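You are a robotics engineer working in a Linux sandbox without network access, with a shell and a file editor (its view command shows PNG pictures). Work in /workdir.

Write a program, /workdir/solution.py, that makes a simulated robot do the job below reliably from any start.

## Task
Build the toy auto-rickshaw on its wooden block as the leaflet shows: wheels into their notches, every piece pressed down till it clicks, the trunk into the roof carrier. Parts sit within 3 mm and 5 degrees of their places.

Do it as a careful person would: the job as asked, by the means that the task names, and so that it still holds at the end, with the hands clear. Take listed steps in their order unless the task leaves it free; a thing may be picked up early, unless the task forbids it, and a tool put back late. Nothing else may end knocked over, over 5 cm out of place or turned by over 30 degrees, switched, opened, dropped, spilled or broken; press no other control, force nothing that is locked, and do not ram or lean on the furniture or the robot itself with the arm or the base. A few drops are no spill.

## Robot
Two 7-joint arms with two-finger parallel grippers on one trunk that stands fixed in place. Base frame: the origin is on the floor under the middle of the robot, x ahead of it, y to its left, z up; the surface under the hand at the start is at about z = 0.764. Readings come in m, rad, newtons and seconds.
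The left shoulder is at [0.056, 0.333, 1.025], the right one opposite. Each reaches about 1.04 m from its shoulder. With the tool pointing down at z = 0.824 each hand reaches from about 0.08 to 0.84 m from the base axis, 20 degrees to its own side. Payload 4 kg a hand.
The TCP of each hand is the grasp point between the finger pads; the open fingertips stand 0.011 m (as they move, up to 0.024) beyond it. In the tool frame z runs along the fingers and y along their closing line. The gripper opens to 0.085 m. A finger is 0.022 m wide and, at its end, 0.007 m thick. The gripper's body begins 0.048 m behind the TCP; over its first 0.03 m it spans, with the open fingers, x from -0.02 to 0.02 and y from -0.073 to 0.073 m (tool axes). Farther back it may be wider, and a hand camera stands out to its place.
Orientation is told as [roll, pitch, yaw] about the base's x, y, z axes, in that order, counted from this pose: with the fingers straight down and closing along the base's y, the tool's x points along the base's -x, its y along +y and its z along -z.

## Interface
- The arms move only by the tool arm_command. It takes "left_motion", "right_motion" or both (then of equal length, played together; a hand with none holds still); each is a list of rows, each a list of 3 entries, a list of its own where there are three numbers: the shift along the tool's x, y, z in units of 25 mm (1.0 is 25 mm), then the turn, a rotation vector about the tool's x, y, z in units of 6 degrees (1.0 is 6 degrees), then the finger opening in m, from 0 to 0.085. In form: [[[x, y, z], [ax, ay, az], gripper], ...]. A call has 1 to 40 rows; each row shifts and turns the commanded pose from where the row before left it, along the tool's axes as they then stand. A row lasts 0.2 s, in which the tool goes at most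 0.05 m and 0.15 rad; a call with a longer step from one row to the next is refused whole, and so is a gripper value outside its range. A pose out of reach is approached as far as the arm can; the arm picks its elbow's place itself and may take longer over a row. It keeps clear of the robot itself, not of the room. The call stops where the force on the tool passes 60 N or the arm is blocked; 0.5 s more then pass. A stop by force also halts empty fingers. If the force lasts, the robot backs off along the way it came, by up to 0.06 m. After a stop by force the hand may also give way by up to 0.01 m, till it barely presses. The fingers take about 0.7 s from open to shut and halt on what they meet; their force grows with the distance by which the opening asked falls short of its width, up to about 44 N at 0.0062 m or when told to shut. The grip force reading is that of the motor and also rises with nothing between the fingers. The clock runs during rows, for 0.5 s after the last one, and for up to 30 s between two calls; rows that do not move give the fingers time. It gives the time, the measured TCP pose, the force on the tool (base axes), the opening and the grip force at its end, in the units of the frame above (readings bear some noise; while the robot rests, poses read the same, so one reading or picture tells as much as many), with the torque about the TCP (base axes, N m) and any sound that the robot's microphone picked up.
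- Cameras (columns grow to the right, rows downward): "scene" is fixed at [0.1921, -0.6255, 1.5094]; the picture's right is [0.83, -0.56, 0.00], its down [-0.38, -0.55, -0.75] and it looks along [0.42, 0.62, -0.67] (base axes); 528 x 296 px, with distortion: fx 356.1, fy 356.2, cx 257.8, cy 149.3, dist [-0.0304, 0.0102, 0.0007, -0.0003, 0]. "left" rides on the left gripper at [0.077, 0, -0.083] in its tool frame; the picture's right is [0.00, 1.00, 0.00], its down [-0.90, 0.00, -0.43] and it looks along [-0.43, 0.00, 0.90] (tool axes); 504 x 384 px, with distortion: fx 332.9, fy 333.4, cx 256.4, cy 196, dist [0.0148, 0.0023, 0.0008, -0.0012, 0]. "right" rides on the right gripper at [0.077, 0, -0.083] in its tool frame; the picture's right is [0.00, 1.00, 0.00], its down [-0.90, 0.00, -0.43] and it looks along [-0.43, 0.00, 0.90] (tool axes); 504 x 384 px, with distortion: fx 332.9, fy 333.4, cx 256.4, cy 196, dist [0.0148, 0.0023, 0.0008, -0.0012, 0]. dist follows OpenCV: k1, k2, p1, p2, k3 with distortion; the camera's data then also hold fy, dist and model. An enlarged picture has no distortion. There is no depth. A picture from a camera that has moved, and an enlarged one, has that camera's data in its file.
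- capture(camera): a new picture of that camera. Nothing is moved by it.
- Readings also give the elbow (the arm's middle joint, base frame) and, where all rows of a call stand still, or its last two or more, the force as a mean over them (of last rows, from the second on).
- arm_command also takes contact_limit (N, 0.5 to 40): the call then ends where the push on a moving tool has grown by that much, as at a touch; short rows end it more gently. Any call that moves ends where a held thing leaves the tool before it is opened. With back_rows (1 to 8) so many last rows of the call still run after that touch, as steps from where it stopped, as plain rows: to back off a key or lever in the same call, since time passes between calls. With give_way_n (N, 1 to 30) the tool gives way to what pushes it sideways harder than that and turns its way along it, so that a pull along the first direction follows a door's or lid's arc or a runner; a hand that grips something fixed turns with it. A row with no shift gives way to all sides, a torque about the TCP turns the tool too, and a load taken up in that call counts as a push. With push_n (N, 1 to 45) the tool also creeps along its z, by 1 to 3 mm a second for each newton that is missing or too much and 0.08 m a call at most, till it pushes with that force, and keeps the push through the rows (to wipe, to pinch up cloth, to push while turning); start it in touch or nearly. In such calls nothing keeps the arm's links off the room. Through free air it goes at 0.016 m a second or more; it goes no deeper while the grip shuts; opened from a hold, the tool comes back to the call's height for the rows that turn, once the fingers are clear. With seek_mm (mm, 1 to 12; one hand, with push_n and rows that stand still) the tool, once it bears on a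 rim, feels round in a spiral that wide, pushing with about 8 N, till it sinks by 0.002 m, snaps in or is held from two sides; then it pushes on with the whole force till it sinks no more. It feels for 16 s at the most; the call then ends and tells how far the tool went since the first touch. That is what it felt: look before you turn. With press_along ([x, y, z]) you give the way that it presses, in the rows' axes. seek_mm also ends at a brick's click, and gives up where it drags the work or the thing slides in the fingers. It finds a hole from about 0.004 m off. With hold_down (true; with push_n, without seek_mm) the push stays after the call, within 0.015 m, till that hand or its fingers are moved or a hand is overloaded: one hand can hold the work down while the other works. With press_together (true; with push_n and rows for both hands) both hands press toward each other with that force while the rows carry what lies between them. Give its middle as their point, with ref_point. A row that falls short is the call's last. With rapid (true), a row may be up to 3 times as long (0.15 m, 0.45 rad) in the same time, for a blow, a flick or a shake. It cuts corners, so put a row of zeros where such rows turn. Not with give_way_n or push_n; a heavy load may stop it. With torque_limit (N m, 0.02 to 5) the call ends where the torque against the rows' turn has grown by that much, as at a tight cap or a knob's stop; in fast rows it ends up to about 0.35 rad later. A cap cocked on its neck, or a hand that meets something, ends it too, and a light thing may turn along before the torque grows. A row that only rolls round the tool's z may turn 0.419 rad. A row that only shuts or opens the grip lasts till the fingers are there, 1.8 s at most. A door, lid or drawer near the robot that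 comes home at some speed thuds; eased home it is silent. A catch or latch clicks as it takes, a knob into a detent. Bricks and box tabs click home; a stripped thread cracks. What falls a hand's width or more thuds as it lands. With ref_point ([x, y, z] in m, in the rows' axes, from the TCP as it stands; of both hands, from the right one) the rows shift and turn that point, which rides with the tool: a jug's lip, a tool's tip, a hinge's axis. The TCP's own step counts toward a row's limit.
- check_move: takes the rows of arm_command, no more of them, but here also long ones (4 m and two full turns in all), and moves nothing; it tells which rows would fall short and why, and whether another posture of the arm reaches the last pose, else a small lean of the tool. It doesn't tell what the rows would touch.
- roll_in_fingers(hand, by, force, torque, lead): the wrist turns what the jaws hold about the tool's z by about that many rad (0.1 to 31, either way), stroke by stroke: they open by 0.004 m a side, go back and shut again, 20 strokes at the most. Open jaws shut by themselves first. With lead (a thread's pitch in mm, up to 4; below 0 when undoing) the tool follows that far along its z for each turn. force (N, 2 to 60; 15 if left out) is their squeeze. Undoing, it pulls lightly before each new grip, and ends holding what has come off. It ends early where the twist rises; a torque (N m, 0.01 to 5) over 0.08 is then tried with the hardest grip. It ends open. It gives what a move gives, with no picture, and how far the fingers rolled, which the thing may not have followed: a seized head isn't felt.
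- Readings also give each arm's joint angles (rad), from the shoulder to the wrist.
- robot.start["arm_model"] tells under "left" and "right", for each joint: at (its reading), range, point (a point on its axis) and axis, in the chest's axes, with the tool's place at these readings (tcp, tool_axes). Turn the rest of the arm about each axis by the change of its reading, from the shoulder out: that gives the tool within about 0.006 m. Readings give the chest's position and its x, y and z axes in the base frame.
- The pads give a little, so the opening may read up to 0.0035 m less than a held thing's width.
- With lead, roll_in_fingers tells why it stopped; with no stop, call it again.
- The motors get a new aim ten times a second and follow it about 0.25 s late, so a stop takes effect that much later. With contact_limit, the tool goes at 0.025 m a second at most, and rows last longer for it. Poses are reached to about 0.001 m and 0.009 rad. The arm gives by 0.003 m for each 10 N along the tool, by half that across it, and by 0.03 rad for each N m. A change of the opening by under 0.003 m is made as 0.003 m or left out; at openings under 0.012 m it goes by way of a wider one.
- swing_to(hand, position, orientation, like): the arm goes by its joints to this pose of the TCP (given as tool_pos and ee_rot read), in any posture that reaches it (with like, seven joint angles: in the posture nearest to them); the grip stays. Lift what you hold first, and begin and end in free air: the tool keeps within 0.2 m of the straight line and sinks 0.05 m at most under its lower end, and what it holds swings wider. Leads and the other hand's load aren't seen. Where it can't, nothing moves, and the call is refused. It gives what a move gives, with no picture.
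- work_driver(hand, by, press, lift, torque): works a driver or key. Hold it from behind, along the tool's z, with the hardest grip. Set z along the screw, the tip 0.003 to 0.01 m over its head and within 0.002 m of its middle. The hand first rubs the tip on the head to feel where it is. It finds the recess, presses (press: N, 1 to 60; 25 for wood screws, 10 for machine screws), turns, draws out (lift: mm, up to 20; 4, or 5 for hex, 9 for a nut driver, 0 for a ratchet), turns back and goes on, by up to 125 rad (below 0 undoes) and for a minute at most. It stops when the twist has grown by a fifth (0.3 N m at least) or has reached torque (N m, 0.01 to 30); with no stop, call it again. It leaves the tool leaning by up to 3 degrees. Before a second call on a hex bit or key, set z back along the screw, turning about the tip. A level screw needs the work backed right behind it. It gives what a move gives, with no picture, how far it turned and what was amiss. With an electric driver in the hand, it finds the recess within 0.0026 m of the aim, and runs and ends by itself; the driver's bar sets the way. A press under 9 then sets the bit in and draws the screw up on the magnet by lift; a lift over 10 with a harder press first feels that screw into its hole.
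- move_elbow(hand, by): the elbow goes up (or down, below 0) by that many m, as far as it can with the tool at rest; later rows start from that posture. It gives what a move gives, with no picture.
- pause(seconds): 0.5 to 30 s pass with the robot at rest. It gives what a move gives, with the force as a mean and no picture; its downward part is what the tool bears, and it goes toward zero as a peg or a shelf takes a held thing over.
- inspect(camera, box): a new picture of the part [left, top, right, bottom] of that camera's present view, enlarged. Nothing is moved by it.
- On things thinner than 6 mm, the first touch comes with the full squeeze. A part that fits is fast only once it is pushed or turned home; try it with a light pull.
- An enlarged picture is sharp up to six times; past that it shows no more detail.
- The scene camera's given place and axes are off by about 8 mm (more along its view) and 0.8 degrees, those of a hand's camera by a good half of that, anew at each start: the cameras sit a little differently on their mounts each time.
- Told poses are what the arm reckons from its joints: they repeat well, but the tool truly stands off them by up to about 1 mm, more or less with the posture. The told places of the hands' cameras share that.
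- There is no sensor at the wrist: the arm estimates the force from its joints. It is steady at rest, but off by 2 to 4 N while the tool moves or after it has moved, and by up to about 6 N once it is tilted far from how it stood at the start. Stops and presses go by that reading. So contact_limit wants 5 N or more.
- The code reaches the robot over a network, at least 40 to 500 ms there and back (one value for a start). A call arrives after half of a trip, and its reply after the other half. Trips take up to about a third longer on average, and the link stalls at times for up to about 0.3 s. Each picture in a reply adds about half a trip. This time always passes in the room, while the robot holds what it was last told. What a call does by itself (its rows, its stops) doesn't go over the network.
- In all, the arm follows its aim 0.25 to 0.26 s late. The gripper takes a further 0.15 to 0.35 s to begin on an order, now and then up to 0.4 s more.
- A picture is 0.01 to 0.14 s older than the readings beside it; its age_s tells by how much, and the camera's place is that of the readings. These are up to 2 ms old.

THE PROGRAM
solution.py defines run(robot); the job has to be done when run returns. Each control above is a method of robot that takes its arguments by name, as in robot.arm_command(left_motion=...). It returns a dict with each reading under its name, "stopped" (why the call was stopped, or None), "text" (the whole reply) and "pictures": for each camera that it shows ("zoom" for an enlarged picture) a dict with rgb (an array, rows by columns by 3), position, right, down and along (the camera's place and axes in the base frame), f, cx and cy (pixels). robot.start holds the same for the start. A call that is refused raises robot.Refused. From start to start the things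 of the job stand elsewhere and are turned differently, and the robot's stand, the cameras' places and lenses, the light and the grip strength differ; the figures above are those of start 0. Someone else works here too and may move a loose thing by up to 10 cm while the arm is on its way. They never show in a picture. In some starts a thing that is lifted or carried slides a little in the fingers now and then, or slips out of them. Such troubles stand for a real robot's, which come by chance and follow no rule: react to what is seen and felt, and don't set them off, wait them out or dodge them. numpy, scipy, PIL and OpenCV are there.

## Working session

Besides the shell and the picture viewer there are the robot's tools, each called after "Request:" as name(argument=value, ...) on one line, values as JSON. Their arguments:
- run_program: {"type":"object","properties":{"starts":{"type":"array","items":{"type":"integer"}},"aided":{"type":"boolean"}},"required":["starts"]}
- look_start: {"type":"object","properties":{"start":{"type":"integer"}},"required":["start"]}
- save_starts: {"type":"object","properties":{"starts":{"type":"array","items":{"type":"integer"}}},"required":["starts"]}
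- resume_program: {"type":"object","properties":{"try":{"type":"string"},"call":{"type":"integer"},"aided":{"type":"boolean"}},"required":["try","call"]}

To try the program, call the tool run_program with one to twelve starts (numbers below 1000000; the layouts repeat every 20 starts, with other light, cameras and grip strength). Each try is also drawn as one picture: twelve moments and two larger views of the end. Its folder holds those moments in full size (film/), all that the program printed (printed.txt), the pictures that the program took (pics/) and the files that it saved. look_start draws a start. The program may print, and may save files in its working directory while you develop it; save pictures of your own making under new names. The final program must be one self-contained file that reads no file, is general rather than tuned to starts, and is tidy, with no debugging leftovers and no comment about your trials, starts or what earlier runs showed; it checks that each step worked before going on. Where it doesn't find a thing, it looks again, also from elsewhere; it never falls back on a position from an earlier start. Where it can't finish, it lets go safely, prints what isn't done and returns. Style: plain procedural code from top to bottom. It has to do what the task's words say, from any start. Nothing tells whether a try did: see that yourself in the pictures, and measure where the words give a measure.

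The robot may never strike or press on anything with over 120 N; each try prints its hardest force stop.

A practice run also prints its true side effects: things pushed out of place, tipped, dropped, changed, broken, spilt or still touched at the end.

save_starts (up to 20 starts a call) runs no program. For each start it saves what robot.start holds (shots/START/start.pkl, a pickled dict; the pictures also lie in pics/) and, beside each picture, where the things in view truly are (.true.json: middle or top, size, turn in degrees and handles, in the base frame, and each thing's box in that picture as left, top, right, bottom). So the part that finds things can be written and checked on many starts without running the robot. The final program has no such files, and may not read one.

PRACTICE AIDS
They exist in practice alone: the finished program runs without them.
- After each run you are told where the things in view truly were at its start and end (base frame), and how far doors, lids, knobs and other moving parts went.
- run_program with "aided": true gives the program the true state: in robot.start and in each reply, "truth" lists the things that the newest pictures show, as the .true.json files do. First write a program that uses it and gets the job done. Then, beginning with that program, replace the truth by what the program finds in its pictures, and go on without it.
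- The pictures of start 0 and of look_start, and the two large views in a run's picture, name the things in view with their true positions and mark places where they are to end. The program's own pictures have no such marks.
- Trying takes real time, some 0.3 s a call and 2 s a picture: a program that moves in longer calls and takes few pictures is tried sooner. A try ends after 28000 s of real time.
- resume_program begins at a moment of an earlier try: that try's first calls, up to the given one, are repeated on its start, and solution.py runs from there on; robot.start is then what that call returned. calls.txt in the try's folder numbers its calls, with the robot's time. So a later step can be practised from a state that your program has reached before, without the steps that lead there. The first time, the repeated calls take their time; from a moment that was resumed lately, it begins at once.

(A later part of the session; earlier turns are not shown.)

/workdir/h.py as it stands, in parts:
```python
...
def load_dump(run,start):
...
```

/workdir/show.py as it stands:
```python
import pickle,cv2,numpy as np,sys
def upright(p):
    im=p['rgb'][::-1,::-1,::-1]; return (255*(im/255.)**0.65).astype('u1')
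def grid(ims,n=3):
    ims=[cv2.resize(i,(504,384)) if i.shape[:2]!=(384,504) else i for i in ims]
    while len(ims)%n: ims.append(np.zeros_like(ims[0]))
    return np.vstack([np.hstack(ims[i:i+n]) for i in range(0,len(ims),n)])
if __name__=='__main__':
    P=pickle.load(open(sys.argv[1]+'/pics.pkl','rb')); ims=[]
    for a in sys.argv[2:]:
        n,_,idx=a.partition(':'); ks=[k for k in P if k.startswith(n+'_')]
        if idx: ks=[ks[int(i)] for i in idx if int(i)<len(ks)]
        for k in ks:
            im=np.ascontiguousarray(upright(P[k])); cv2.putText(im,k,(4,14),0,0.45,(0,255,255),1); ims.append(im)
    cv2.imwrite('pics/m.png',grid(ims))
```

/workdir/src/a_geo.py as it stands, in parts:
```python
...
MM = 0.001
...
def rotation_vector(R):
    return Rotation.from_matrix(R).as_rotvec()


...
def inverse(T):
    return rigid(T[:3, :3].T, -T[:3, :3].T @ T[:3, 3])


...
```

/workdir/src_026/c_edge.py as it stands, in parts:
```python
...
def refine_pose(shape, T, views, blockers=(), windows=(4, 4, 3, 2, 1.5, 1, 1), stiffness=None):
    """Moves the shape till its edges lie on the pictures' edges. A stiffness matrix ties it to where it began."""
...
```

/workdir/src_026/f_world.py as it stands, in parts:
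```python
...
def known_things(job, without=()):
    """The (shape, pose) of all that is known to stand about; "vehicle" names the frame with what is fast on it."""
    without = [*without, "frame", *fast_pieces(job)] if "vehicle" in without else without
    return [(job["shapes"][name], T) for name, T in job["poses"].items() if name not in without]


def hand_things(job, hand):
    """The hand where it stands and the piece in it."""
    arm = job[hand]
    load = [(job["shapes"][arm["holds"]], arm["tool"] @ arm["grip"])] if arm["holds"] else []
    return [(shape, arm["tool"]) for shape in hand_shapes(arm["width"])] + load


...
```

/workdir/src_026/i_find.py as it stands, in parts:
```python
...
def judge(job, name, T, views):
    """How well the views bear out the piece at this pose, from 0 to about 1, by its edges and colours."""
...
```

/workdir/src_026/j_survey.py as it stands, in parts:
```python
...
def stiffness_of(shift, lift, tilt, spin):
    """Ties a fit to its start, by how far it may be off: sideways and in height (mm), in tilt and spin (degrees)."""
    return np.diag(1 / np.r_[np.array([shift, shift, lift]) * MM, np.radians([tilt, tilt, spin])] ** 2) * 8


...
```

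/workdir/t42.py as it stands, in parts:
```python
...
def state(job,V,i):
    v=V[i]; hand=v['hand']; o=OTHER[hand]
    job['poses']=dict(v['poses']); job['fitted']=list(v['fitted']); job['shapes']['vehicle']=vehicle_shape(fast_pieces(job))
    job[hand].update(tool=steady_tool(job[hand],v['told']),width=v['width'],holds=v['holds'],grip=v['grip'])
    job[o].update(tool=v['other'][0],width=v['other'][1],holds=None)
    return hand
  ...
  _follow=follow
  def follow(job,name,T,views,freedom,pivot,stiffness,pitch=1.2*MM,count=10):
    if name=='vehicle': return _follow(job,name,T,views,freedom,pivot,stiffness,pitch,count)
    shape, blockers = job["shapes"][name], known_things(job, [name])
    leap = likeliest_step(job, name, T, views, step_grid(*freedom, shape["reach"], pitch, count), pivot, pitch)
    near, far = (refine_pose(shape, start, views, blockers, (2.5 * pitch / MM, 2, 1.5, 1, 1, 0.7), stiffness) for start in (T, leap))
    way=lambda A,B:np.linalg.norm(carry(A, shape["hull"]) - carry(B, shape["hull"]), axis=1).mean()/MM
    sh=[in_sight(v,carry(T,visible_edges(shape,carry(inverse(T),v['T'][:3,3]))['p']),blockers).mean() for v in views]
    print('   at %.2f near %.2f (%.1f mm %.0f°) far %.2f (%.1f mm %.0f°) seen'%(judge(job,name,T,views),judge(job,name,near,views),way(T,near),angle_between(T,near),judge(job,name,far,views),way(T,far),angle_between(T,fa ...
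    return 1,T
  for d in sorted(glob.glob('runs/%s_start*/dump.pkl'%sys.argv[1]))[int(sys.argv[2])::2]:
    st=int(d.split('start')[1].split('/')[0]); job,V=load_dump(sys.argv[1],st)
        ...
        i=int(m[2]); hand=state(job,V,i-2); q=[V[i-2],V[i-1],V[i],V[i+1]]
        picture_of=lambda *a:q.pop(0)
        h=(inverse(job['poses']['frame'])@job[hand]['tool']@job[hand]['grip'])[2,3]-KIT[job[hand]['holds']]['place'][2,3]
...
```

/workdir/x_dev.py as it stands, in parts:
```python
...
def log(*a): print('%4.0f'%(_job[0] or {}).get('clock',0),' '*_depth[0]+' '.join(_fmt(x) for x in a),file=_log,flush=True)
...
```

```bash
cd /workdir && sed -i 's/^  def follow(job/  import h as H\n  def follow(job/; s/^  for d in sorted/  H.follow=follow\n  for d in sorted/; s/        picture_of=lambda/        H.picture_of=lambda/' t42.py; (OMP_NUM_THREADS=1 python t42.py 026 0 > o0.txt 2>&1 &); OMP_NUM_THREADS=1 python t42.py 026 1 > o1.txt 2>&1; sleep 20; cat o0.txt o1.txt | sed 's/  */ /g'
```

```text
163 524 driver se v114 h12 at 0.47 near 0.56 (0.4 mm 0°) far 0.61 (2.9 mm 10°) seen [0.35 0.2 ]
163 813 headlamp v163 h25 at 0.36 near 0.47 (0.8 mm 1°) far 0.67 (3.6 mm 2°) seen [0.73 0.91]
163 901 handlebar v184 h13 at 0.52 near 0.54 (0.5 mm 0°) far 0.79 (7.1 mm 0°) seen [0.47 0.5 ]
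163 1256 left door v243 h105 at 0.53 near 0.52 (1.1 mm 1°) far 0.69 (5.4 mm 1°) seen [0.58 0.77]
221 438 driver se v99 h12 at 0.39 near 0.41 (0.3 mm 0°) far 0.57 (4.0 mm 15°) seen [0.34 0.27]
221 542 passenger v119 h26 at 0.54 near 0.61 (0.8 mm 1°) far 0.84 (3.3 mm 0°) seen [0.66 0.88]
221 1186 right doo v248 h13 at 0.29 near 0.31 (0.8 mm 0°) far 0.44 (5.5 mm 1°) seen [0.7 0.84]
228 338 front whe v64 h46 at 0.42 near 0.42 (0.6 mm 0°) far 0.61 (3.5 mm 0°) seen [0.6 0.72]
228 511 driver se v108 h12 at 0.58 near 0.61 (0.3 mm 0°) far 0.78 (3.4 mm 12°) seen [0.29 0.28]
228 737 headlamp v161 h23 at 0.27 near 0.28 (0.3 mm 0°) far 0.43 (3.5 mm 3°) seen [0.82 0.35]
228 1034 cowl v223 h74 at 0.58 near 0.59 (0.5 mm 1°) far 0.83 (5.1 mm 4°) seen [0.89 0.89]
228 1193 left door v258 h104 at 0.44 near 0.48 (1.1 mm 1°) far 0.59 (3.1 mm 1°) seen [0.7 0.88]
228 1358 trunk v293 h24 at 0.34 near 0.45 (1.3 mm 0°) far 0.87 (4.8 mm 0°) seen [0.83 0.72]
230 594 mudguard v112 h8 at 0.44 near 0.53 (1.0 mm 0°) far 0.74 (15.7 mm 19°) seen [0.54 0.93]
230 1344 windscree v288 h25 at 0.46 near 0.50 (0.4 mm 0°) far 0.66 (4.4 mm 0°) seen [0.49 0.9 ]
230 1490 canopy v315 h26 at 0.31 near 0.36 (1.5 mm 1°) far 0.63 (3.7 mm 1°) seen [0.65 0.96]
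230 1683 trunk v348 h22 at 0.44 near 0.53 (0.9 mm 1°) far 0.88 (3.3 mm 0°) seen [0.83 0.76]
```

```bash
cd /workdir && sleep 30; cat o0.txt | sed 's/  */ /g'; pgrep -f t42.py
```

```text
10164
```

```bash
cd /workdir && cat o0.txt | sed 's/  */ /g'; cat > t43.py <<'E'
# tilt of the vehicle in the vehicle views
from t42 import *
import h as H
run=sys.argv[1]
for st in map(int,sys.argv[2:]):
    job,V=load_dump(run,st); last=None
    for l in open(f'runs/{run}_start{st}/log.txt'):
        m=re.match(r' *(\d+) +(check_grip) v(\d+) v(\d+) .* \| ',l)
        if not m: continue
        i=int(m[3]); hand=state(job,V,i-2); nm=job[hand]['holds']
        if nm==last: continue
        last=nm; out=[]; F=job['poses']['frame']
        for v in (V[i-2],V[i-1]):
            v=dict(v,blockers=v['blockers']+[(dict(s,shrink=-2*MM),U) for s,U in hand_things(job,hand)[2:]])
            T=refine_pose(job['shapes']['vehicle'],F,[v],known_things(job,['vehicle']),(6,5,4,3,2,1.5,1,1),stiffness_of(3,3,3,3))
            D=inverse(F)@T; out.append('%.2f (%4.1f %4.1f %4.1f|%4.1f %4.1f %4.1f)'%(judge(job,'vehicle',T,[v]),*D[:3,3]*1000,*np.degrees(rotation_vector(D[:3,:3]))))
        print(st,'%-9s'%nm[:9],*out,flush=True)
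E
grep -n "^def stiffness_of" -A6 src/*.py | cut -d- -f3-; (OMP_NUM_THREADS=1 python t43.py 026 227 228 > o0.txt 2>&1 &); OMP_NUM_THREADS=1 python t43.py 026 225 163 > o1.txt 2>&1; sleep 10; cat o0.txt o1.txt
```

```text
156 292 floor v72 h36 at 0.40 near 0.43 (0.9 mm 1°) far 0.76 (5.4 mm 1°) seen [0.68 0.96]
156 630 driver se v132 h55 at 0.43 near 0.51 (0.7 mm 0°) far 0.66 (2.7 mm 2°) seen [0.76 0.89]
156 841 rear shel v176 h76 at 0.26 near 0.33 (1.6 mm 1°) far 0.58 (5.4 mm 0°) seen [0.65 0.92]
156 1162 roof carr v246 h24 at 0.32 near 0.40 (1.2 mm 1°) far 0.75 (6.3 mm 4°) seen [0.92 0.8 ]
220 653 driver se v128 h13 at 0.48 near 0.50 (0.6 mm 0°) far 0.62 (3.5 mm 12°) seen [0.56 0.28]
220 1218 windscree v227 h25 at 0.42 near 0.56 (1.5 mm 0°) far 0.67 (3.3 mm 0°) seen [0.53 0.89]
225 370 driver se v88 h55 at 0.69 near 0.71 (0.4 mm 0°) far 0.76 (1.8 mm 7°) seen [0.63 0.73]
225 610 handlebar v136 h45 at 0.51 near 0.54 (0.5 mm 0°) far 0.78 (7.0 mm 0°) seen [0.51 0.63]
227 335 mudguard v76 h36 at 0.18 near 0.20 (0.7 mm 0°) far 0.41 (26.6 mm 20°) seen [0.89 0.45]
227 461 driver se v106 h55 at 0.60 near 0.59 (0.3 mm 0°) far 0.64 (1.3 mm 5°) seen [0.86 0.87]
227 754 rear shel v166 h76 at 0.36 near 0.38 (0.6 mm 0°) far 0.54 (5.2 mm 0°) seen [0.65 0.9 ]
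227 762 rear shel v170 h12 at 0.35 near 0.39 (0.7 mm 0°) far 0.53 (2.9 mm 1°) seen [0.68 0.89]
227 846 cowl v179 h75 at 0.55 near 0.61 (0.8 mm 0°) far 0.78 (5.3 mm 1°) seen [0.89 0.87]
227 1029 windscree v207 h26 at 0.35 near 0.36 (0.2 mm 0°) far 0.53 (9.6 mm 0°) seen [0.55 0.89]
227 1115 right doo v232 h13 at 0.39 near 0.37 (0.9 mm 0°) far 0.52 (7.0 mm 2°) seen [0.59 0.81]
227 1249 canopy v254 h25 at 0.33 near 0.35 (1.0 mm 0°) far 0.55 (5.1 mm 0°) seen [0.64 0.96]
227 1268 canopy v262 h-1 at 0.32 near 0.35 (1.6 mm 2°) far 0.57 (7.3 mm 1°) seen [0.65 0.88]
227 1276 canopy v266 h17 at 0.27 near 0.33 (1.9 mm 0°) far 0.54 (6.4 mm 0°) seen [0.62 0.96]
227 1724 canopy v326 h25 at 0.29 near 0.32 (1.2 mm 0°) far 0.55 (6.8 mm 1°) seen [0.64 0.96]
227 1743 canopy v334 h3 at 0.29 near 0.38 (1.6 mm 1°) far 0.51 (9.6 mm 0°) seen [0.67 0.88]
227 1752 canopy v338 h19 at 0.24 near 0.27 (1.5 mm 1°) far 0.54 (8.7 mm 0°) seen [0.62 0.96]
227 1765 canopy v342 h4 at 0.28 near 0.36 (1.9 mm 1°) far 0.58 (8.6 mm 1°) seen [0.67 0.89]
227 1773 canopy v346 h20 at 0.27 near 0.32 (1.6 mm 0°) far 0.54 (8.7 mm 0°) seen [0.62 0.96]
227 1787 canopy v350 h4 at 0.28 near 0.31 (1.3 mm 1°) far 0.59 (8.8 mm 0°) seen [0.67 0.89]
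227 1797 canopy v354 h24 at 0.24 near 0.30 (1.4 mm 1°) far 0.51 (8.0 mm 1°) seen [0.62 0.96]
227 1817 canopy v362 h4 at 0.28 near 0.32 (1.3 mm 1°) far 0.55 (8.4 mm 1°) seen [0.65 0.88]
227 1825 canopy v366 h18 at 0.24 near 0.28 (1.7 mm 1°) far 0.53 (8.2 mm 0°) seen [0.62 0.96]
227 1838 canopy v370 h5 at 0.29 near 0.29 (0.7 mm 0°) far 0.56 (8.7 mm 0°) seen [0.67 0.89]
227 1845 canopy v374 h19 at 0.26 near 0.31 (1.5 mm 0°) far 0.52 (8.5 mm 1°) seen [0.62 0.96]
227 1859 canopy v378 h4 at 0.27 near 0.31 (1.0 mm 1°) far 0.55 (8.5 mm 1°) seen [0.66 0.89]
227 1868 canopy v382 h25 at 0.23 near 0.31 (1.5 mm 0°) far 0.51 (8.4 mm 1°) seen [0.62 0.96]
227 1876 canopy v386 h13 at 0.26 near 0.30 (1.0 mm 1°) far 0.57 (8.4 mm 1°) seen [0.66 0.96]
227 2289 roof carr v518 h17 at 0.55 near 0.56 (0.2 mm 0°) far 0.67 (3.9 mm 1°) seen [0.92 0.72]
227 2311 roof carr v526 h25 at 0.41 near 0.50 (1.3 mm 0°) far 0.75 (3.5 mm 1°) seen [0.92 0.79]
src/j_survey.py:12:def stiffness_of(shift, lift, tilt, spin):
    """Ties a fit to its start, by how far it may be off: sideways and in height (mm), in tilt and spin (degrees)."""
    return np.diag(1 / np.r_[np.array([shift, shift, lift]) * MM, np.radians([tilt, tilt, spin])] ** 2) * 8


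def find_frame(job):
    """Looks for the frame from one place after another."""
227 rear axle 0.63 ( 0.1  0.4  0.0|-1.0 -0.3  0.2) 0.85 (-1.7 -0.5 -0.7| 0.2  0.1  0.1)
227 front whe 0.61 (-0.5 -0.7  0.1| 0.3  0.1  0.0) 0.83 ( 0.3  0.2  0.1| 0.3 -0.1 -0.0)
227 floor     0.00 ( 0.5  0.5  0.2| 0.1 -0.2  0.0) 0.52 (-1.4  0.1 -1.4| 0.1  0.2  0.2)
227 mudguard  0.00 (-0.8 -0.7  1.6|-0.1  0.8 -0.3) 0.50 ( 0.2  1.1 -0.4|-1.2 -0.9 -0.5)
227 driver se 0.00 (-0.2 -0.0 -0.2|-0.1 -0.2  0.1) 0.88 (-0.2 -1.1  3.3|-0.0  1.9 -0.1)
227 passenger 0.43 ( 0.7 -1.9 -2.3| 0.4 -1.4 -0.2) 0.84 ( 1.8 -2.6  2.9| 0.1  2.0  0.2)
227 headlamp  0.63 ( 0.1 -2.2  3.0|-0.3  1.5 -0.6) 0.48 ( 0.7 -0.3 -0.1|-0.9 -0.0 -1.1)
227 handlebar 0.71 ( 1.5  1.0  3.0| 0.3  1.5 -0.1) 0.78 ( 0.4 -1.0  2.9|-0.1  2.1  0.1)
227 rear shel 0.64 (-0.0 -0.0  3.2|-0.0  1.8  0.7) 0.51 ( 1.2  1.6  0.6|-0.0 -0.2 -0.0)
227 cowl      0.71 (-3.6  0.8  2.2| 0.1  1.7 -0.7) 0.54 (-1.0  2.6  0.7| 0.1  0.7 -0.9)
227 windscree 0.54 ( 0.7 -0.3  0.8| 0.1  1.3  0.7) 0.48 ( 0.9 -0.9  1.7|-1.0 -1.2 -0.2)
227 right doo 0.58 (-0.8  0.5  3.2| 0.0  1.6 -0.5) 0.65 (-2.3 -0.7  2.4|-0.2  1.4 -0.3)
227 left door 0.60 (-1.5 -0.3  3.3|-0.2  1.0  0.1) 0.65 (-3.0 -1.5  2.2|-0.3  1.3 -0.4)
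227 canopy    0.21 (-1.9 -0.3  2.4|-0.4  0.0 -0.7) 0.42 ( 0.9 -1.3  0.5|-0.9  0.2 -1.8)
227 roof carr 0.47 (-0.3  0.1 -0.6| 0.3  0.3  0.8) 0.42 ( 0.5  1.8  2.0| 0.9 -1.2  0.4)
228 rear axle 0.68 (-0.4  0.2 -0.0|-0.0  0.5 -0.1) 0.82 (-2.8 -1.9  0.9| 0.2  0.2  0.3)
228 front whe 0.23 ( 0.2  0.8 -0.7| 1.0 -0.3  0.2) 0.90 ( 1.5 -2.6 -1.5| 0.1 -0.1 -0.2)
228 floor     0.00 ( 0.6  1.3  0.9|-0.0  0.3 -0.1) 0.55 (-1.3 -0.6  0.7| 0.3  0.1 -0.1)
228 mudguard  0.62 ( 0.4  0.5  1.5| 0.1 -0.3  0.3) 0.67 (-2.3 -2.1  1.4|-0.6  0.4  0.3)
228 driver se 0.00 ( 0.0  0.0  0.0| 0.0  0.0  0.0) 0.79 (-2.3 -0.8  1.9| 0.0  0.3  0.3)
228 passenger 0.68 (-0.3  0.7  1.2| 0.2  0.4 -0.4) 0.76 (-2.8 -2.5  1.7|-0.0  0.5 -0.4)
228 headlamp  0.79 ( 3.1 -0.5  0.8| 0.5 -0.3 -1.4) 0.74 (-2.9 -2.4  2.0| 0.1  0.7 -0.5)
228 handlebar 0.75 (-1.2  1.0  2.2| 0.6  0.5  0.0) 0.69 (-2.5 -2.6  2.3|-0.1  0.4  0.4)
228 rear shel 0.72 (-0.5 -1.3  1.0|-0.4 -0.2  0.7) 0.78 (-0.3 -2.8 -0.4|-0.2 -0.1  0.2)
228 cowl      0.73 (-1.3  0.1 -0.5| 0.7 -0.5 -0.4) 0.75 (-0.1 -1.5 -0.6|-0.0 -0.1 -0.5)
228 windscree 0.66 ( 0.2  0.4 -0.0| 0.4 -0.2  0.3) 0.78 ( 1.4 -0.7 -0.3| 0.0 -0.1  0.5)
228 right doo 0.62 ( 1.6  1.7  1.9| 0.3 -0.5 -0.0) 0.60 (-1.9 -1.2  1.5|-0.3  0.0  0.4)
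228 left door 0.63 (-1.2  1.7  2.0| 0.4  0.2 -0.4) 0.38 ( 0.1 -0.5  0.1|-0.2 -0.7  0.4)
228 canopy    0.20 (-0.3 -2.6 -0.3|-3.3  0.1  0.5) 0.72 (-0.1 -2.8 -0.4| 0.0 -0.2  0.0)
228 roof carr 0.77 ( 0.5  1.2  0.5| 0.3 -0.2 -0.3) 0.56 (-2.6 -1.3  0.7|-0.1  0.5 -0.2)
228 trunk     0.54 (-2.4 -0.5 -0.7|-0.1  0.1  0.6) 0.70 ( 0.2 -1.7 -0.5|-0.1 -0.3 -0.1)
225 rear axle 0.57 ( 0.5 -0.4 -0.4|-0.3 -0.1  0.1) 0.82 ( 0.5  1.0 -0.8| 0.5 -0.0 -0.0)
225 front whe 0.18 (-0.3 -0.1 -0.2| 0.2 -0.1 -0.2) 0.74 ( 0.2  1.1 -0.5| 0.6 -0.1 -0.1)
225 floor     0.00 ( 0.2  0.1 -0.4|-0.3  0.0 -0.0) 0.56 (-0.1  2.0 -1.1| 0.2 -0.0 -0.2)
225 mudguard  0.58 (-0.1 -0.6  0.6| 0.1 -0.2 -0.1) 0.62 ( 1.7  0.4  0.5| 0.0  0.1  0.1)
225 driver se 0.76 (-0.6  0.4  0.8|-0.3 -0.2 -0.0) 0.80 ( 0.9  1.6  0.5| 0.1  0.1  0.1)
225 passenger 0.00 ( 0.0  0.0  0.0| 0.0  0.0  0.0) 0.78 ( 1.5  1.7  0.5| 0.2  0.1  0.2)
225 headlamp  0.28 (-0.5 -0.1  0.8|-0.2  1.0 -0.3) 0.76 ( 0.1  1.4  0.3| 0.2  0.6 -0.2)
225 handlebar 0.74 ( 0.5  0.2  0.6| 0.2 -0.2 -0.2) 0.70 ( 1.1  1.7  0.7| 0.1  0.3  0.1)
225 rear shel 0.60 (-1.2  1.7  0.7| 0.0  0.3 -0.1) 0.67 (-0.4  0.5  0.7| 0.3  0.2  0.2)
225 cowl      0.00 ( 0.0  0.0  0.0| 0.0  0.0  0.0) 0.72 ( 1.5 -1.6  0.3|-0.1 -0.0 -0.6)
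225 windscree 0.76 ( 1.1  0.5  1.7| 0.5 -0.1 -0.1) 0.79 ( 2.1 -0.5  0.3|-0.2 -0.0 -0.0)
225 right doo 0.59 ( 0.3 -0.7  0.4|-0.2  0.3 -0.4) 0.60 ( 1.2  0.8  0.7| 0.2 -0.2 -0.2)
225 left door 0.57 ( 0.3  0.1  1.2|-0.3 -0.5  0.4) 0.64 ( 1.1  1.4  0.8| 0.2 -0.2  0.0)
225 canopy    0.27 (-0.9 -0.3  1.2|-0.7 -0.2 -0.4) 0.67 ( 0.9  0.1  0.6|-0.2 -0.0  0.0)
225 roof carr 0.66 (-0.8  0.3  0.6|-0.2  1.0  0.0) 0.69 ( 2.0 -0.9 -0.4|-0.4  0.0  0.1)
225 trunk     0.67 ( 1.1  0.2  1.7| 0.1 -0.4  0.2) 0.65 ( 1.1 -1.2  0.1|-0.4 -0.1 -0.2)
163 rear axle 0.65 ( 0.3 -1.1 -0.7| 0.2  0.0 -0.1) 0.82 ( 1.4  1.6  0.4| 0.2 -0.0  0.1)
163 front whe 0.63 (-1.1  1.0 -0.0|-0.2  0.3  0.1) 0.78 ( 0.5  2.9  0.3| 0.2 -0.0  0.3)
163 floor     0.00 ( 0.5  0.6 -0.4|-0.2  0.0  0.0) 0.49 ( 0.4  1.2 -1.2| 0.5  0.1 -0.1)
163 mudguard  0.29 ( 0.6  0.1 -0.2|-0.4 -0.0  0.3) 0.78 ( 1.0  2.0  1.4| 0.1 -0.0  0.1)
163 driver se 0.00 ( 0.0  0.0  0.0| 0.0  0.0  0.0) 0.86 (-0.5  0.4  0.0| 0.1  0.2  0.1)
163 passenger 0.65 ( 0.2  0.8  0.4| 0.1  0.2  0.0) 0.80 ( 0.6  0.5 -0.1| 0.1  0.2 -0.1)
163 headlamp  0.21 ( 0.8  0.5  0.1| 0.5 -0.4  0.2) 0.79 ( 0.4 -0.4 -0.2| 0.1  0.3 -0.2)
163 handlebar 0.74 ( 1.0 -0.0  0.4| 0.5  0.2 -0.1) 0.79 ( 1.0 -0.1 -0.2| 0.1  0.4  0.0)
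163 rear shel 0.64 ( 0.1  0.4 -0.3|-0.1  0.3  0.1) 0.71 ( 1.0  1.9  1.3| 0.3 -0.1  0.1)
163 cowl      0.00 ( 0.0  0.0  0.0| 0.0  0.0  0.0) 0.74 ( 0.7  1.3  1.3| 0.0 -0.1 -0.1)
163 windscree 0.70 ( 0.2 -0.8 -0.1| 0.1  0.2 -0.1) 0.78 ( 1.4  0.9  1.1| 0.1 -0.0  0.2)
163 right doo 0.64 ( 0.8  0.1  0.9|-0.0 -0.2 -0.2) 0.66 ( 0.8 -0.3 -0.3|-0.3 -0.1 -0.1)
163 left door 0.60 (-0.3 -0.3  1.0|-0.1 -0.3  0.2) 0.67 (-0.1 -0.6 -0.3|-0.1 -0.1 -0.1)
163 canopy    0.26 (-1.0 -0.7  1.7|-1.3  1.1 -0.1) 0.70 (-0.2  2.6  1.1| 0.1  0.0  0.2)
163 roof carr 0.52 (-0.9 -0.0 -0.7|-0.0  0.5  0.3) 0.74 ( 1.8  2.1  0.6| 0.1  0.1  0.2)
163 trunk     0.75 (-0.2  0.0 -0.2|-0.0 -0.1 -0.1) 0.70 ( 1.0  2.2  0.8|-0.0  0.1  0.0)
```

```bash
cd /workdir && wc -l src/*.py && cat build.sh && cat src/d_arm.py
```

```text
    17 src/0_head.py
   256 src/a_geo.py
   243 src/b_models.py
   114 src/c_edge.py
   204 src/d_arm.py
    77 src/e_cam.py
    60 src/f_colour.py
    68 src/f_world.py
    96 src/g_scan.py
    76 src/h_cal.py
   159 src/i_find.py
   238 src/j_survey.py
   347 src/k_grasp.py
   122 src/l_sight.py
   317 src/l_work.py
    26 src/m_run.py
  2420 total
#!/bin/bash
# usage: build.sh [extra files] -> solution.py
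cd /workdir; python - "$@" <<'PY'
import glob,sys
open('solution.py','w').write('\n\n\n'.join(open(f).read().strip('\n') for f in sorted(glob.glob('src/*.py'))+sys.argv[1:])+'\n')
PY
# ---------------------------------------------------------------- the arms

HANDS = ("left", "right")
SIDE, OTHER = {"left": 1, "right": -1}, {"left": "right", "right": "left"}
JOINT_SIGNS = {"left": np.array([-1, 1, 1, 1, 1, 1, 1]), "right": np.array([1, 1, -1, 1, -1, 1, -1])}
JOINT_LIMITS = np.array([3.054, 2.199, 3.054, 2.53, 3.054, 2.042, 3.054])
UPPER_ARM, FOREARM, WRIST_TO_TCP = 0.4208, 0.3143, 0.3095
POINTING_DOWN = np.diag([-1.0, 1.0, -1.0])


def shoulder(hand):
    return np.array([0.06, 0.33 * SIDE[hand], 1.025])


def hinge(axis, angle):
    """Rotation matrices about the y (1) or z (2) axis."""
    R = np.zeros(np.shape(angle) + (3, 3))
    i, j = (axis + 1) % 3, (axis + 2) % 3
    R[..., axis, axis] = 1
    R[..., i, i] = R[..., j, j] = np.cos(angle)
    R[..., j, i] = np.sin(angle)
    R[..., i, j] = -R[..., j, i]
    return R


def tool_at(hand, joints):
    a = joints * JOINT_SIGNS[hand]
    upper = hinge(2, a[0]) @ hinge(1, a[1])
    fore = upper @ hinge(2, a[2]) @ hinge(1, a[3])
    R = fore @ hinge(2, a[4]) @ hinge(1, a[5]) @ hinge(2, a[6] + np.pi)
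    return rigid(R, shoulder(hand) + UPPER_ARM * upper[:, 2] + FOREARM * fore[:, 2] + WRIST_TO_TCP * R[:, 2])


def postures(hand, tools):
    """For each tool pose the easiest elbow-up joint angles and their strain, which is infinite out of reach."""
    tools = np.reshape(tools, (-1, 4, 4))
    wrist = tools[:, :3, 3] - WRIST_TO_TCP * tools[:, :3, 2] - shoulder(hand)
    distance = np.linalg.norm(wrist, axis=1)
    slack = UPPER_ARM + FOREARM - distance
    axis = unit(wrist)
    along = np.minimum((UPPER_ARM ** 2 - FOREARM ** 2 + distance ** 2) / (2 * distance), UPPER_ARM - 1e-4)
    up = unit(EZ - axis * axis[:, 2:])
    swivel = np.radians(np.arange(-45, 46, 15))
    out = np.cos(swivel)[:, None] * up[:, None] + np.sin(swivel)[:, None] * np.cross(axis, up)[:, None]
    elbow = (along[:, None] * axis)[:, None] + np.sqrt(UPPER_ARM ** 2 - along ** 2)[:, None, None] * out

    def angles_of(v):
        return np.arctan2(v[..., 1], v[..., 0]), np.arctan2(np.hypot(v[..., 0], v[..., 1]), v[..., 2])

    a1, a2 = angles_of(elbow)
    R = hinge(2, a1) @ hinge(1, a2)
    a3, a4 = angles_of(np.einsum("nsji,nsj->nsi", R, wrist[:, None] - elbow))
    rest = (R @ hinge(2, a3) @ hinge(1, a4)).swapaxes(2, 3) @ tools[:, None, :3, :3]
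    a5, a6 = angles_of(rest[..., 2])
    joints = np.stack([a1, a2, a3, a4, a5, a6, np.arctan2(-rest[..., 2, 1], rest[..., 2, 0])], -1) * JOINT_SIGNS[hand]
    margin = np.minimum((JOINT_LIMITS - np.abs(joints)).min(2), a6)
    strain = np.where(margin > 0.15, 1.5 * swivel ** 2 + 10 * np.maximum(0, 0.5 - margin) ** 2, np.inf)
    strain += np.where(slack > 0.008, (np.maximum(0, 0.04 - slack) / 0.03) ** 2, np.inf)[:, None]
    best = strain.argmin(1)
    return joints[np.arange(len(tools)), best], strain.min(1)


def take_reading(job, reply):
    for hand in HANDS:
        arm = job[hand]
        R = Rotation.from_euler("xyz", reply[hand + "_ee_rot"]).as_matrix() @ POINTING_DOWN
        arm["reading"] = arm["tool"] = rigid(R, reply[hand + "_tool_pos"])
        arm["joints"] = np.array(reply[hand + "_joint angles"])
        arm["force"] = np.array(reply[hand + "_wrist_force"])
        arm["width"] = np.clip(reply[hand + "_gripper_width"] / MM, 0, WIDEST)
    job["clicked"] |= "heard: snap" in reply.get("text", "")
    return reply


def rows_along(poses, opening, stride):
    """arm_command rows from the first pose through the others, in steps no longer than the stride."""
    rows = []
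    for A, B in zip(poses, poses[1:]):
        step = inverse(A) @ B
        shift, turn = step[:3, 3], rotation_vector(step[:3, :3])
        count = max(1, int(np.ceil(max(np.linalg.norm(shift) / stride, np.linalg.norm(turn) / 0.145))))
        for k in range(count):
            rows.append([(rotation(turn * k / count).T @ shift / count / 0.025).tolist(),
                         (np.degrees(turn) / count / 6).tolist(), opening * MM])
    return rows


def move(job, hand, poses, stride=0.045, rest=0, **options):
    """Takes the tool from where it is through the poses; gives None or why it stopped."""
    arm = job[hand]
    rows = rows_along([arm["tool"], *poses], arm["opening"], stride)
    rows += [[[0, 0, 0], [0, 0, 0], arm["opening"] * MM]] * rest
    for first in range(0, len(rows), 40):
        reply = take_reading(job, job["robot"].arm_command(**{hand + "_motion": rows[first:first + 40]}, **options))
        if reply["stopped"]:
            return reply["stopped"]
    return None


def set_opening(job, hand, opening):
    if job[hand]["opening"] != opening:
        job[hand]["opening"] = opening
        move(job, hand, [], rest=1)


def still_held(arm):
    return max(0.8, arm["held_width"] - 4.5) < arm["width"] < arm["held_width"] + 3


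def hand_clearance(tool, opening, things, limit, load=None):
    """The least gap between the things and a hand, with the (shape, pose in the tool) that it carries."""
    gap = min(clearance(shape, tool, things, limit) for shape in hand_shapes(opening))
    return gap if load is None else min(gap, clearance(load[0], tool @ load[1], things, limit))


def joint_path(hand, start, joints, goal):
    """Tool poses, a row apart, on the way that the joints take from a posture to that of the goal."""
    end = postures(hand, goal)[0][0]
    fine = [tool_at(hand, joints + (end - joints) * s) for s in np.linspace(0, 1, 41)]
    first, last = inverse(fine[0]) @ start, inverse(fine[-1]) @ goal
    steps = [max(np.linalg.norm(B[:3, 3] - A[:3, 3]) / 0.043, np.radians(angle_between(A, B)) / 0.135)
             for A, B in zip(fine, fine[1:])]
    progress = np.r_[0, np.cumsum(steps)]
    path = []
    for s in np.interp(np.linspace(0, progress[-1], int(progress[-1]) + 2)[1:], progress, np.linspace(0, 1, 41)):
        turn = (1 - s) * rotation_vector(first[:3, :3]) + s * rotation_vector(last[:3, :3])
        blend = rigid(rotation(turn), (1 - s) * first[:3, 3] + s * last[:3, 3])
        path.append(tool_at(hand, joints + (end - joints) * s) @ blend)
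    return path[:-1] + [goal]


def raised(hand, tool, height):
    """The tool lifted to the height and drawn in toward the shoulder as far as reach demands."""
    inward = unit((shoulder(hand) - tool[:3, 3]) * [1, 1, 0])
    options = [shifted(tool, EZ * max(0, height - tool[2, 3]) + inward * d) for d in np.arange(0, 0.21, 0.02)]
    usable = np.flatnonzero(postures(hand, options)[1] < np.inf)
    return options[usable[0]] if len(usable) else tool


def between(A, B, stride):
    """Poses from A (left out) to B on a straight line."""
    count = max(1, int(np.ceil(np.linalg.norm(B[:3, 3] - A[:3, 3]) / stride)))
    turn = rotation_vector(B[:3, :3] @ A[:3, :3].T)
    return [rigid(rotation(turn * s) @ A[:3, :3], A[:3, 3] + s * (B[:3, 3] - A[:3, 3]))
            for s in np.arange(1, count + 1) / count]


def find_path(job, hand, goal):
    """The lowest way to the goal that keeps hand and load well clear of everything, or None."""
    arm, things = job[hand], obstacles(job) + hand_things(job, OTHER[hand])
    load = (job["shapes"][arm["holds"]], arm["grip"]) if arm["holds"] else None
    start = arm["tool"]
    unseen = [(things[0][0], shifted(things[0][1], EZ * 0.04))]

    def gap_at(tool, limit, more=()):
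        return hand_clearance(tool, max(arm["opening"], arm["width"]), [*things, *more], limit, load)

    least = min(gap_at(start, 0.01), gap_at(goal, 0.01)) - MM
    for height in np.r_[0, job["table"] + np.arange(0.12, 0.45, 0.04)]:
        top, over = raised(hand, start, height), raised(hand, goal, height)
        rise = [top] if np.linalg.norm(top - start) > 1e-9 else []
        sink = [goal] if np.linalg.norm(over - goal) > 1e-9 else []
        joints = arm["joints"] + np.subtract(*postures(hand, [top, start])[0])
        sweep = joint_path(hand, top, joints, over)
        away = [min(distance_between(T, start), distance_between(T, goal)) for T in sweep]
        if (all(gap_at(T, 0.03, unseen * bool(d > 0.02)) > min(0.025, least + 0.3 * d) for T, d in zip(sweep, away))
                and all(gap_at(T, 0.01) > min(least, 0.006)
                        for T in between(start, top, 0.015) + between(over, goal, 0.015))):
            return rise + sweep + sink
    return None


def travel(job, hand, goal, rest=1):
    """Takes the hand through free air to the goal; tells whether it got there."""
    other = OTHER[hand]
    if not job[other]["stays"]:
        park(job, other)
    job[hand]["stays"] = False
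    for _ in range(3):
        path = find_path(job, hand, goal)
        if path is None and np.linalg.norm(job[other]["tool"][:3, 3] - lookout(job, other)) < 0.15:
            park(job, other, 0.2)
            path = find_path(job, hand, goal)
        if path is None:
            return False
        move(job, hand, path, rest=rest)
        if job[hand]["holds"] and not still_held(job[hand]):
            return False
        if distance_between(job[hand]["tool"], goal) < 0.005 and angle_between(job[hand]["tool"], goal) < 2:
            return True
    return False


def lookout(job, hand):
    return np.array([0.34, 0.43 * SIDE[hand], job["table"] + 0.31])


def park(job, hand, farther=0):
    """Puts the hand up at its own side, out of the other's way, where its camera has the vehicle in view."""
    target = job["poses"]["frame"][:3, 3] + EZ * 0.05 if "frame" in job["poses"] else np.array([0.55, 0, 0.85])
    sight = target - lookout(job, hand) - EY * SIDE[hand] * farther
    tools, _, strain = viewpoints(job, hand, target, sight, np.linalg.norm(sight))
    path = find_path(job, hand, tools[strain.argmin()]) if len(tools) else None
    job[hand]["stays"] = path is not None and move(job, hand, path, rest=1) is None
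```

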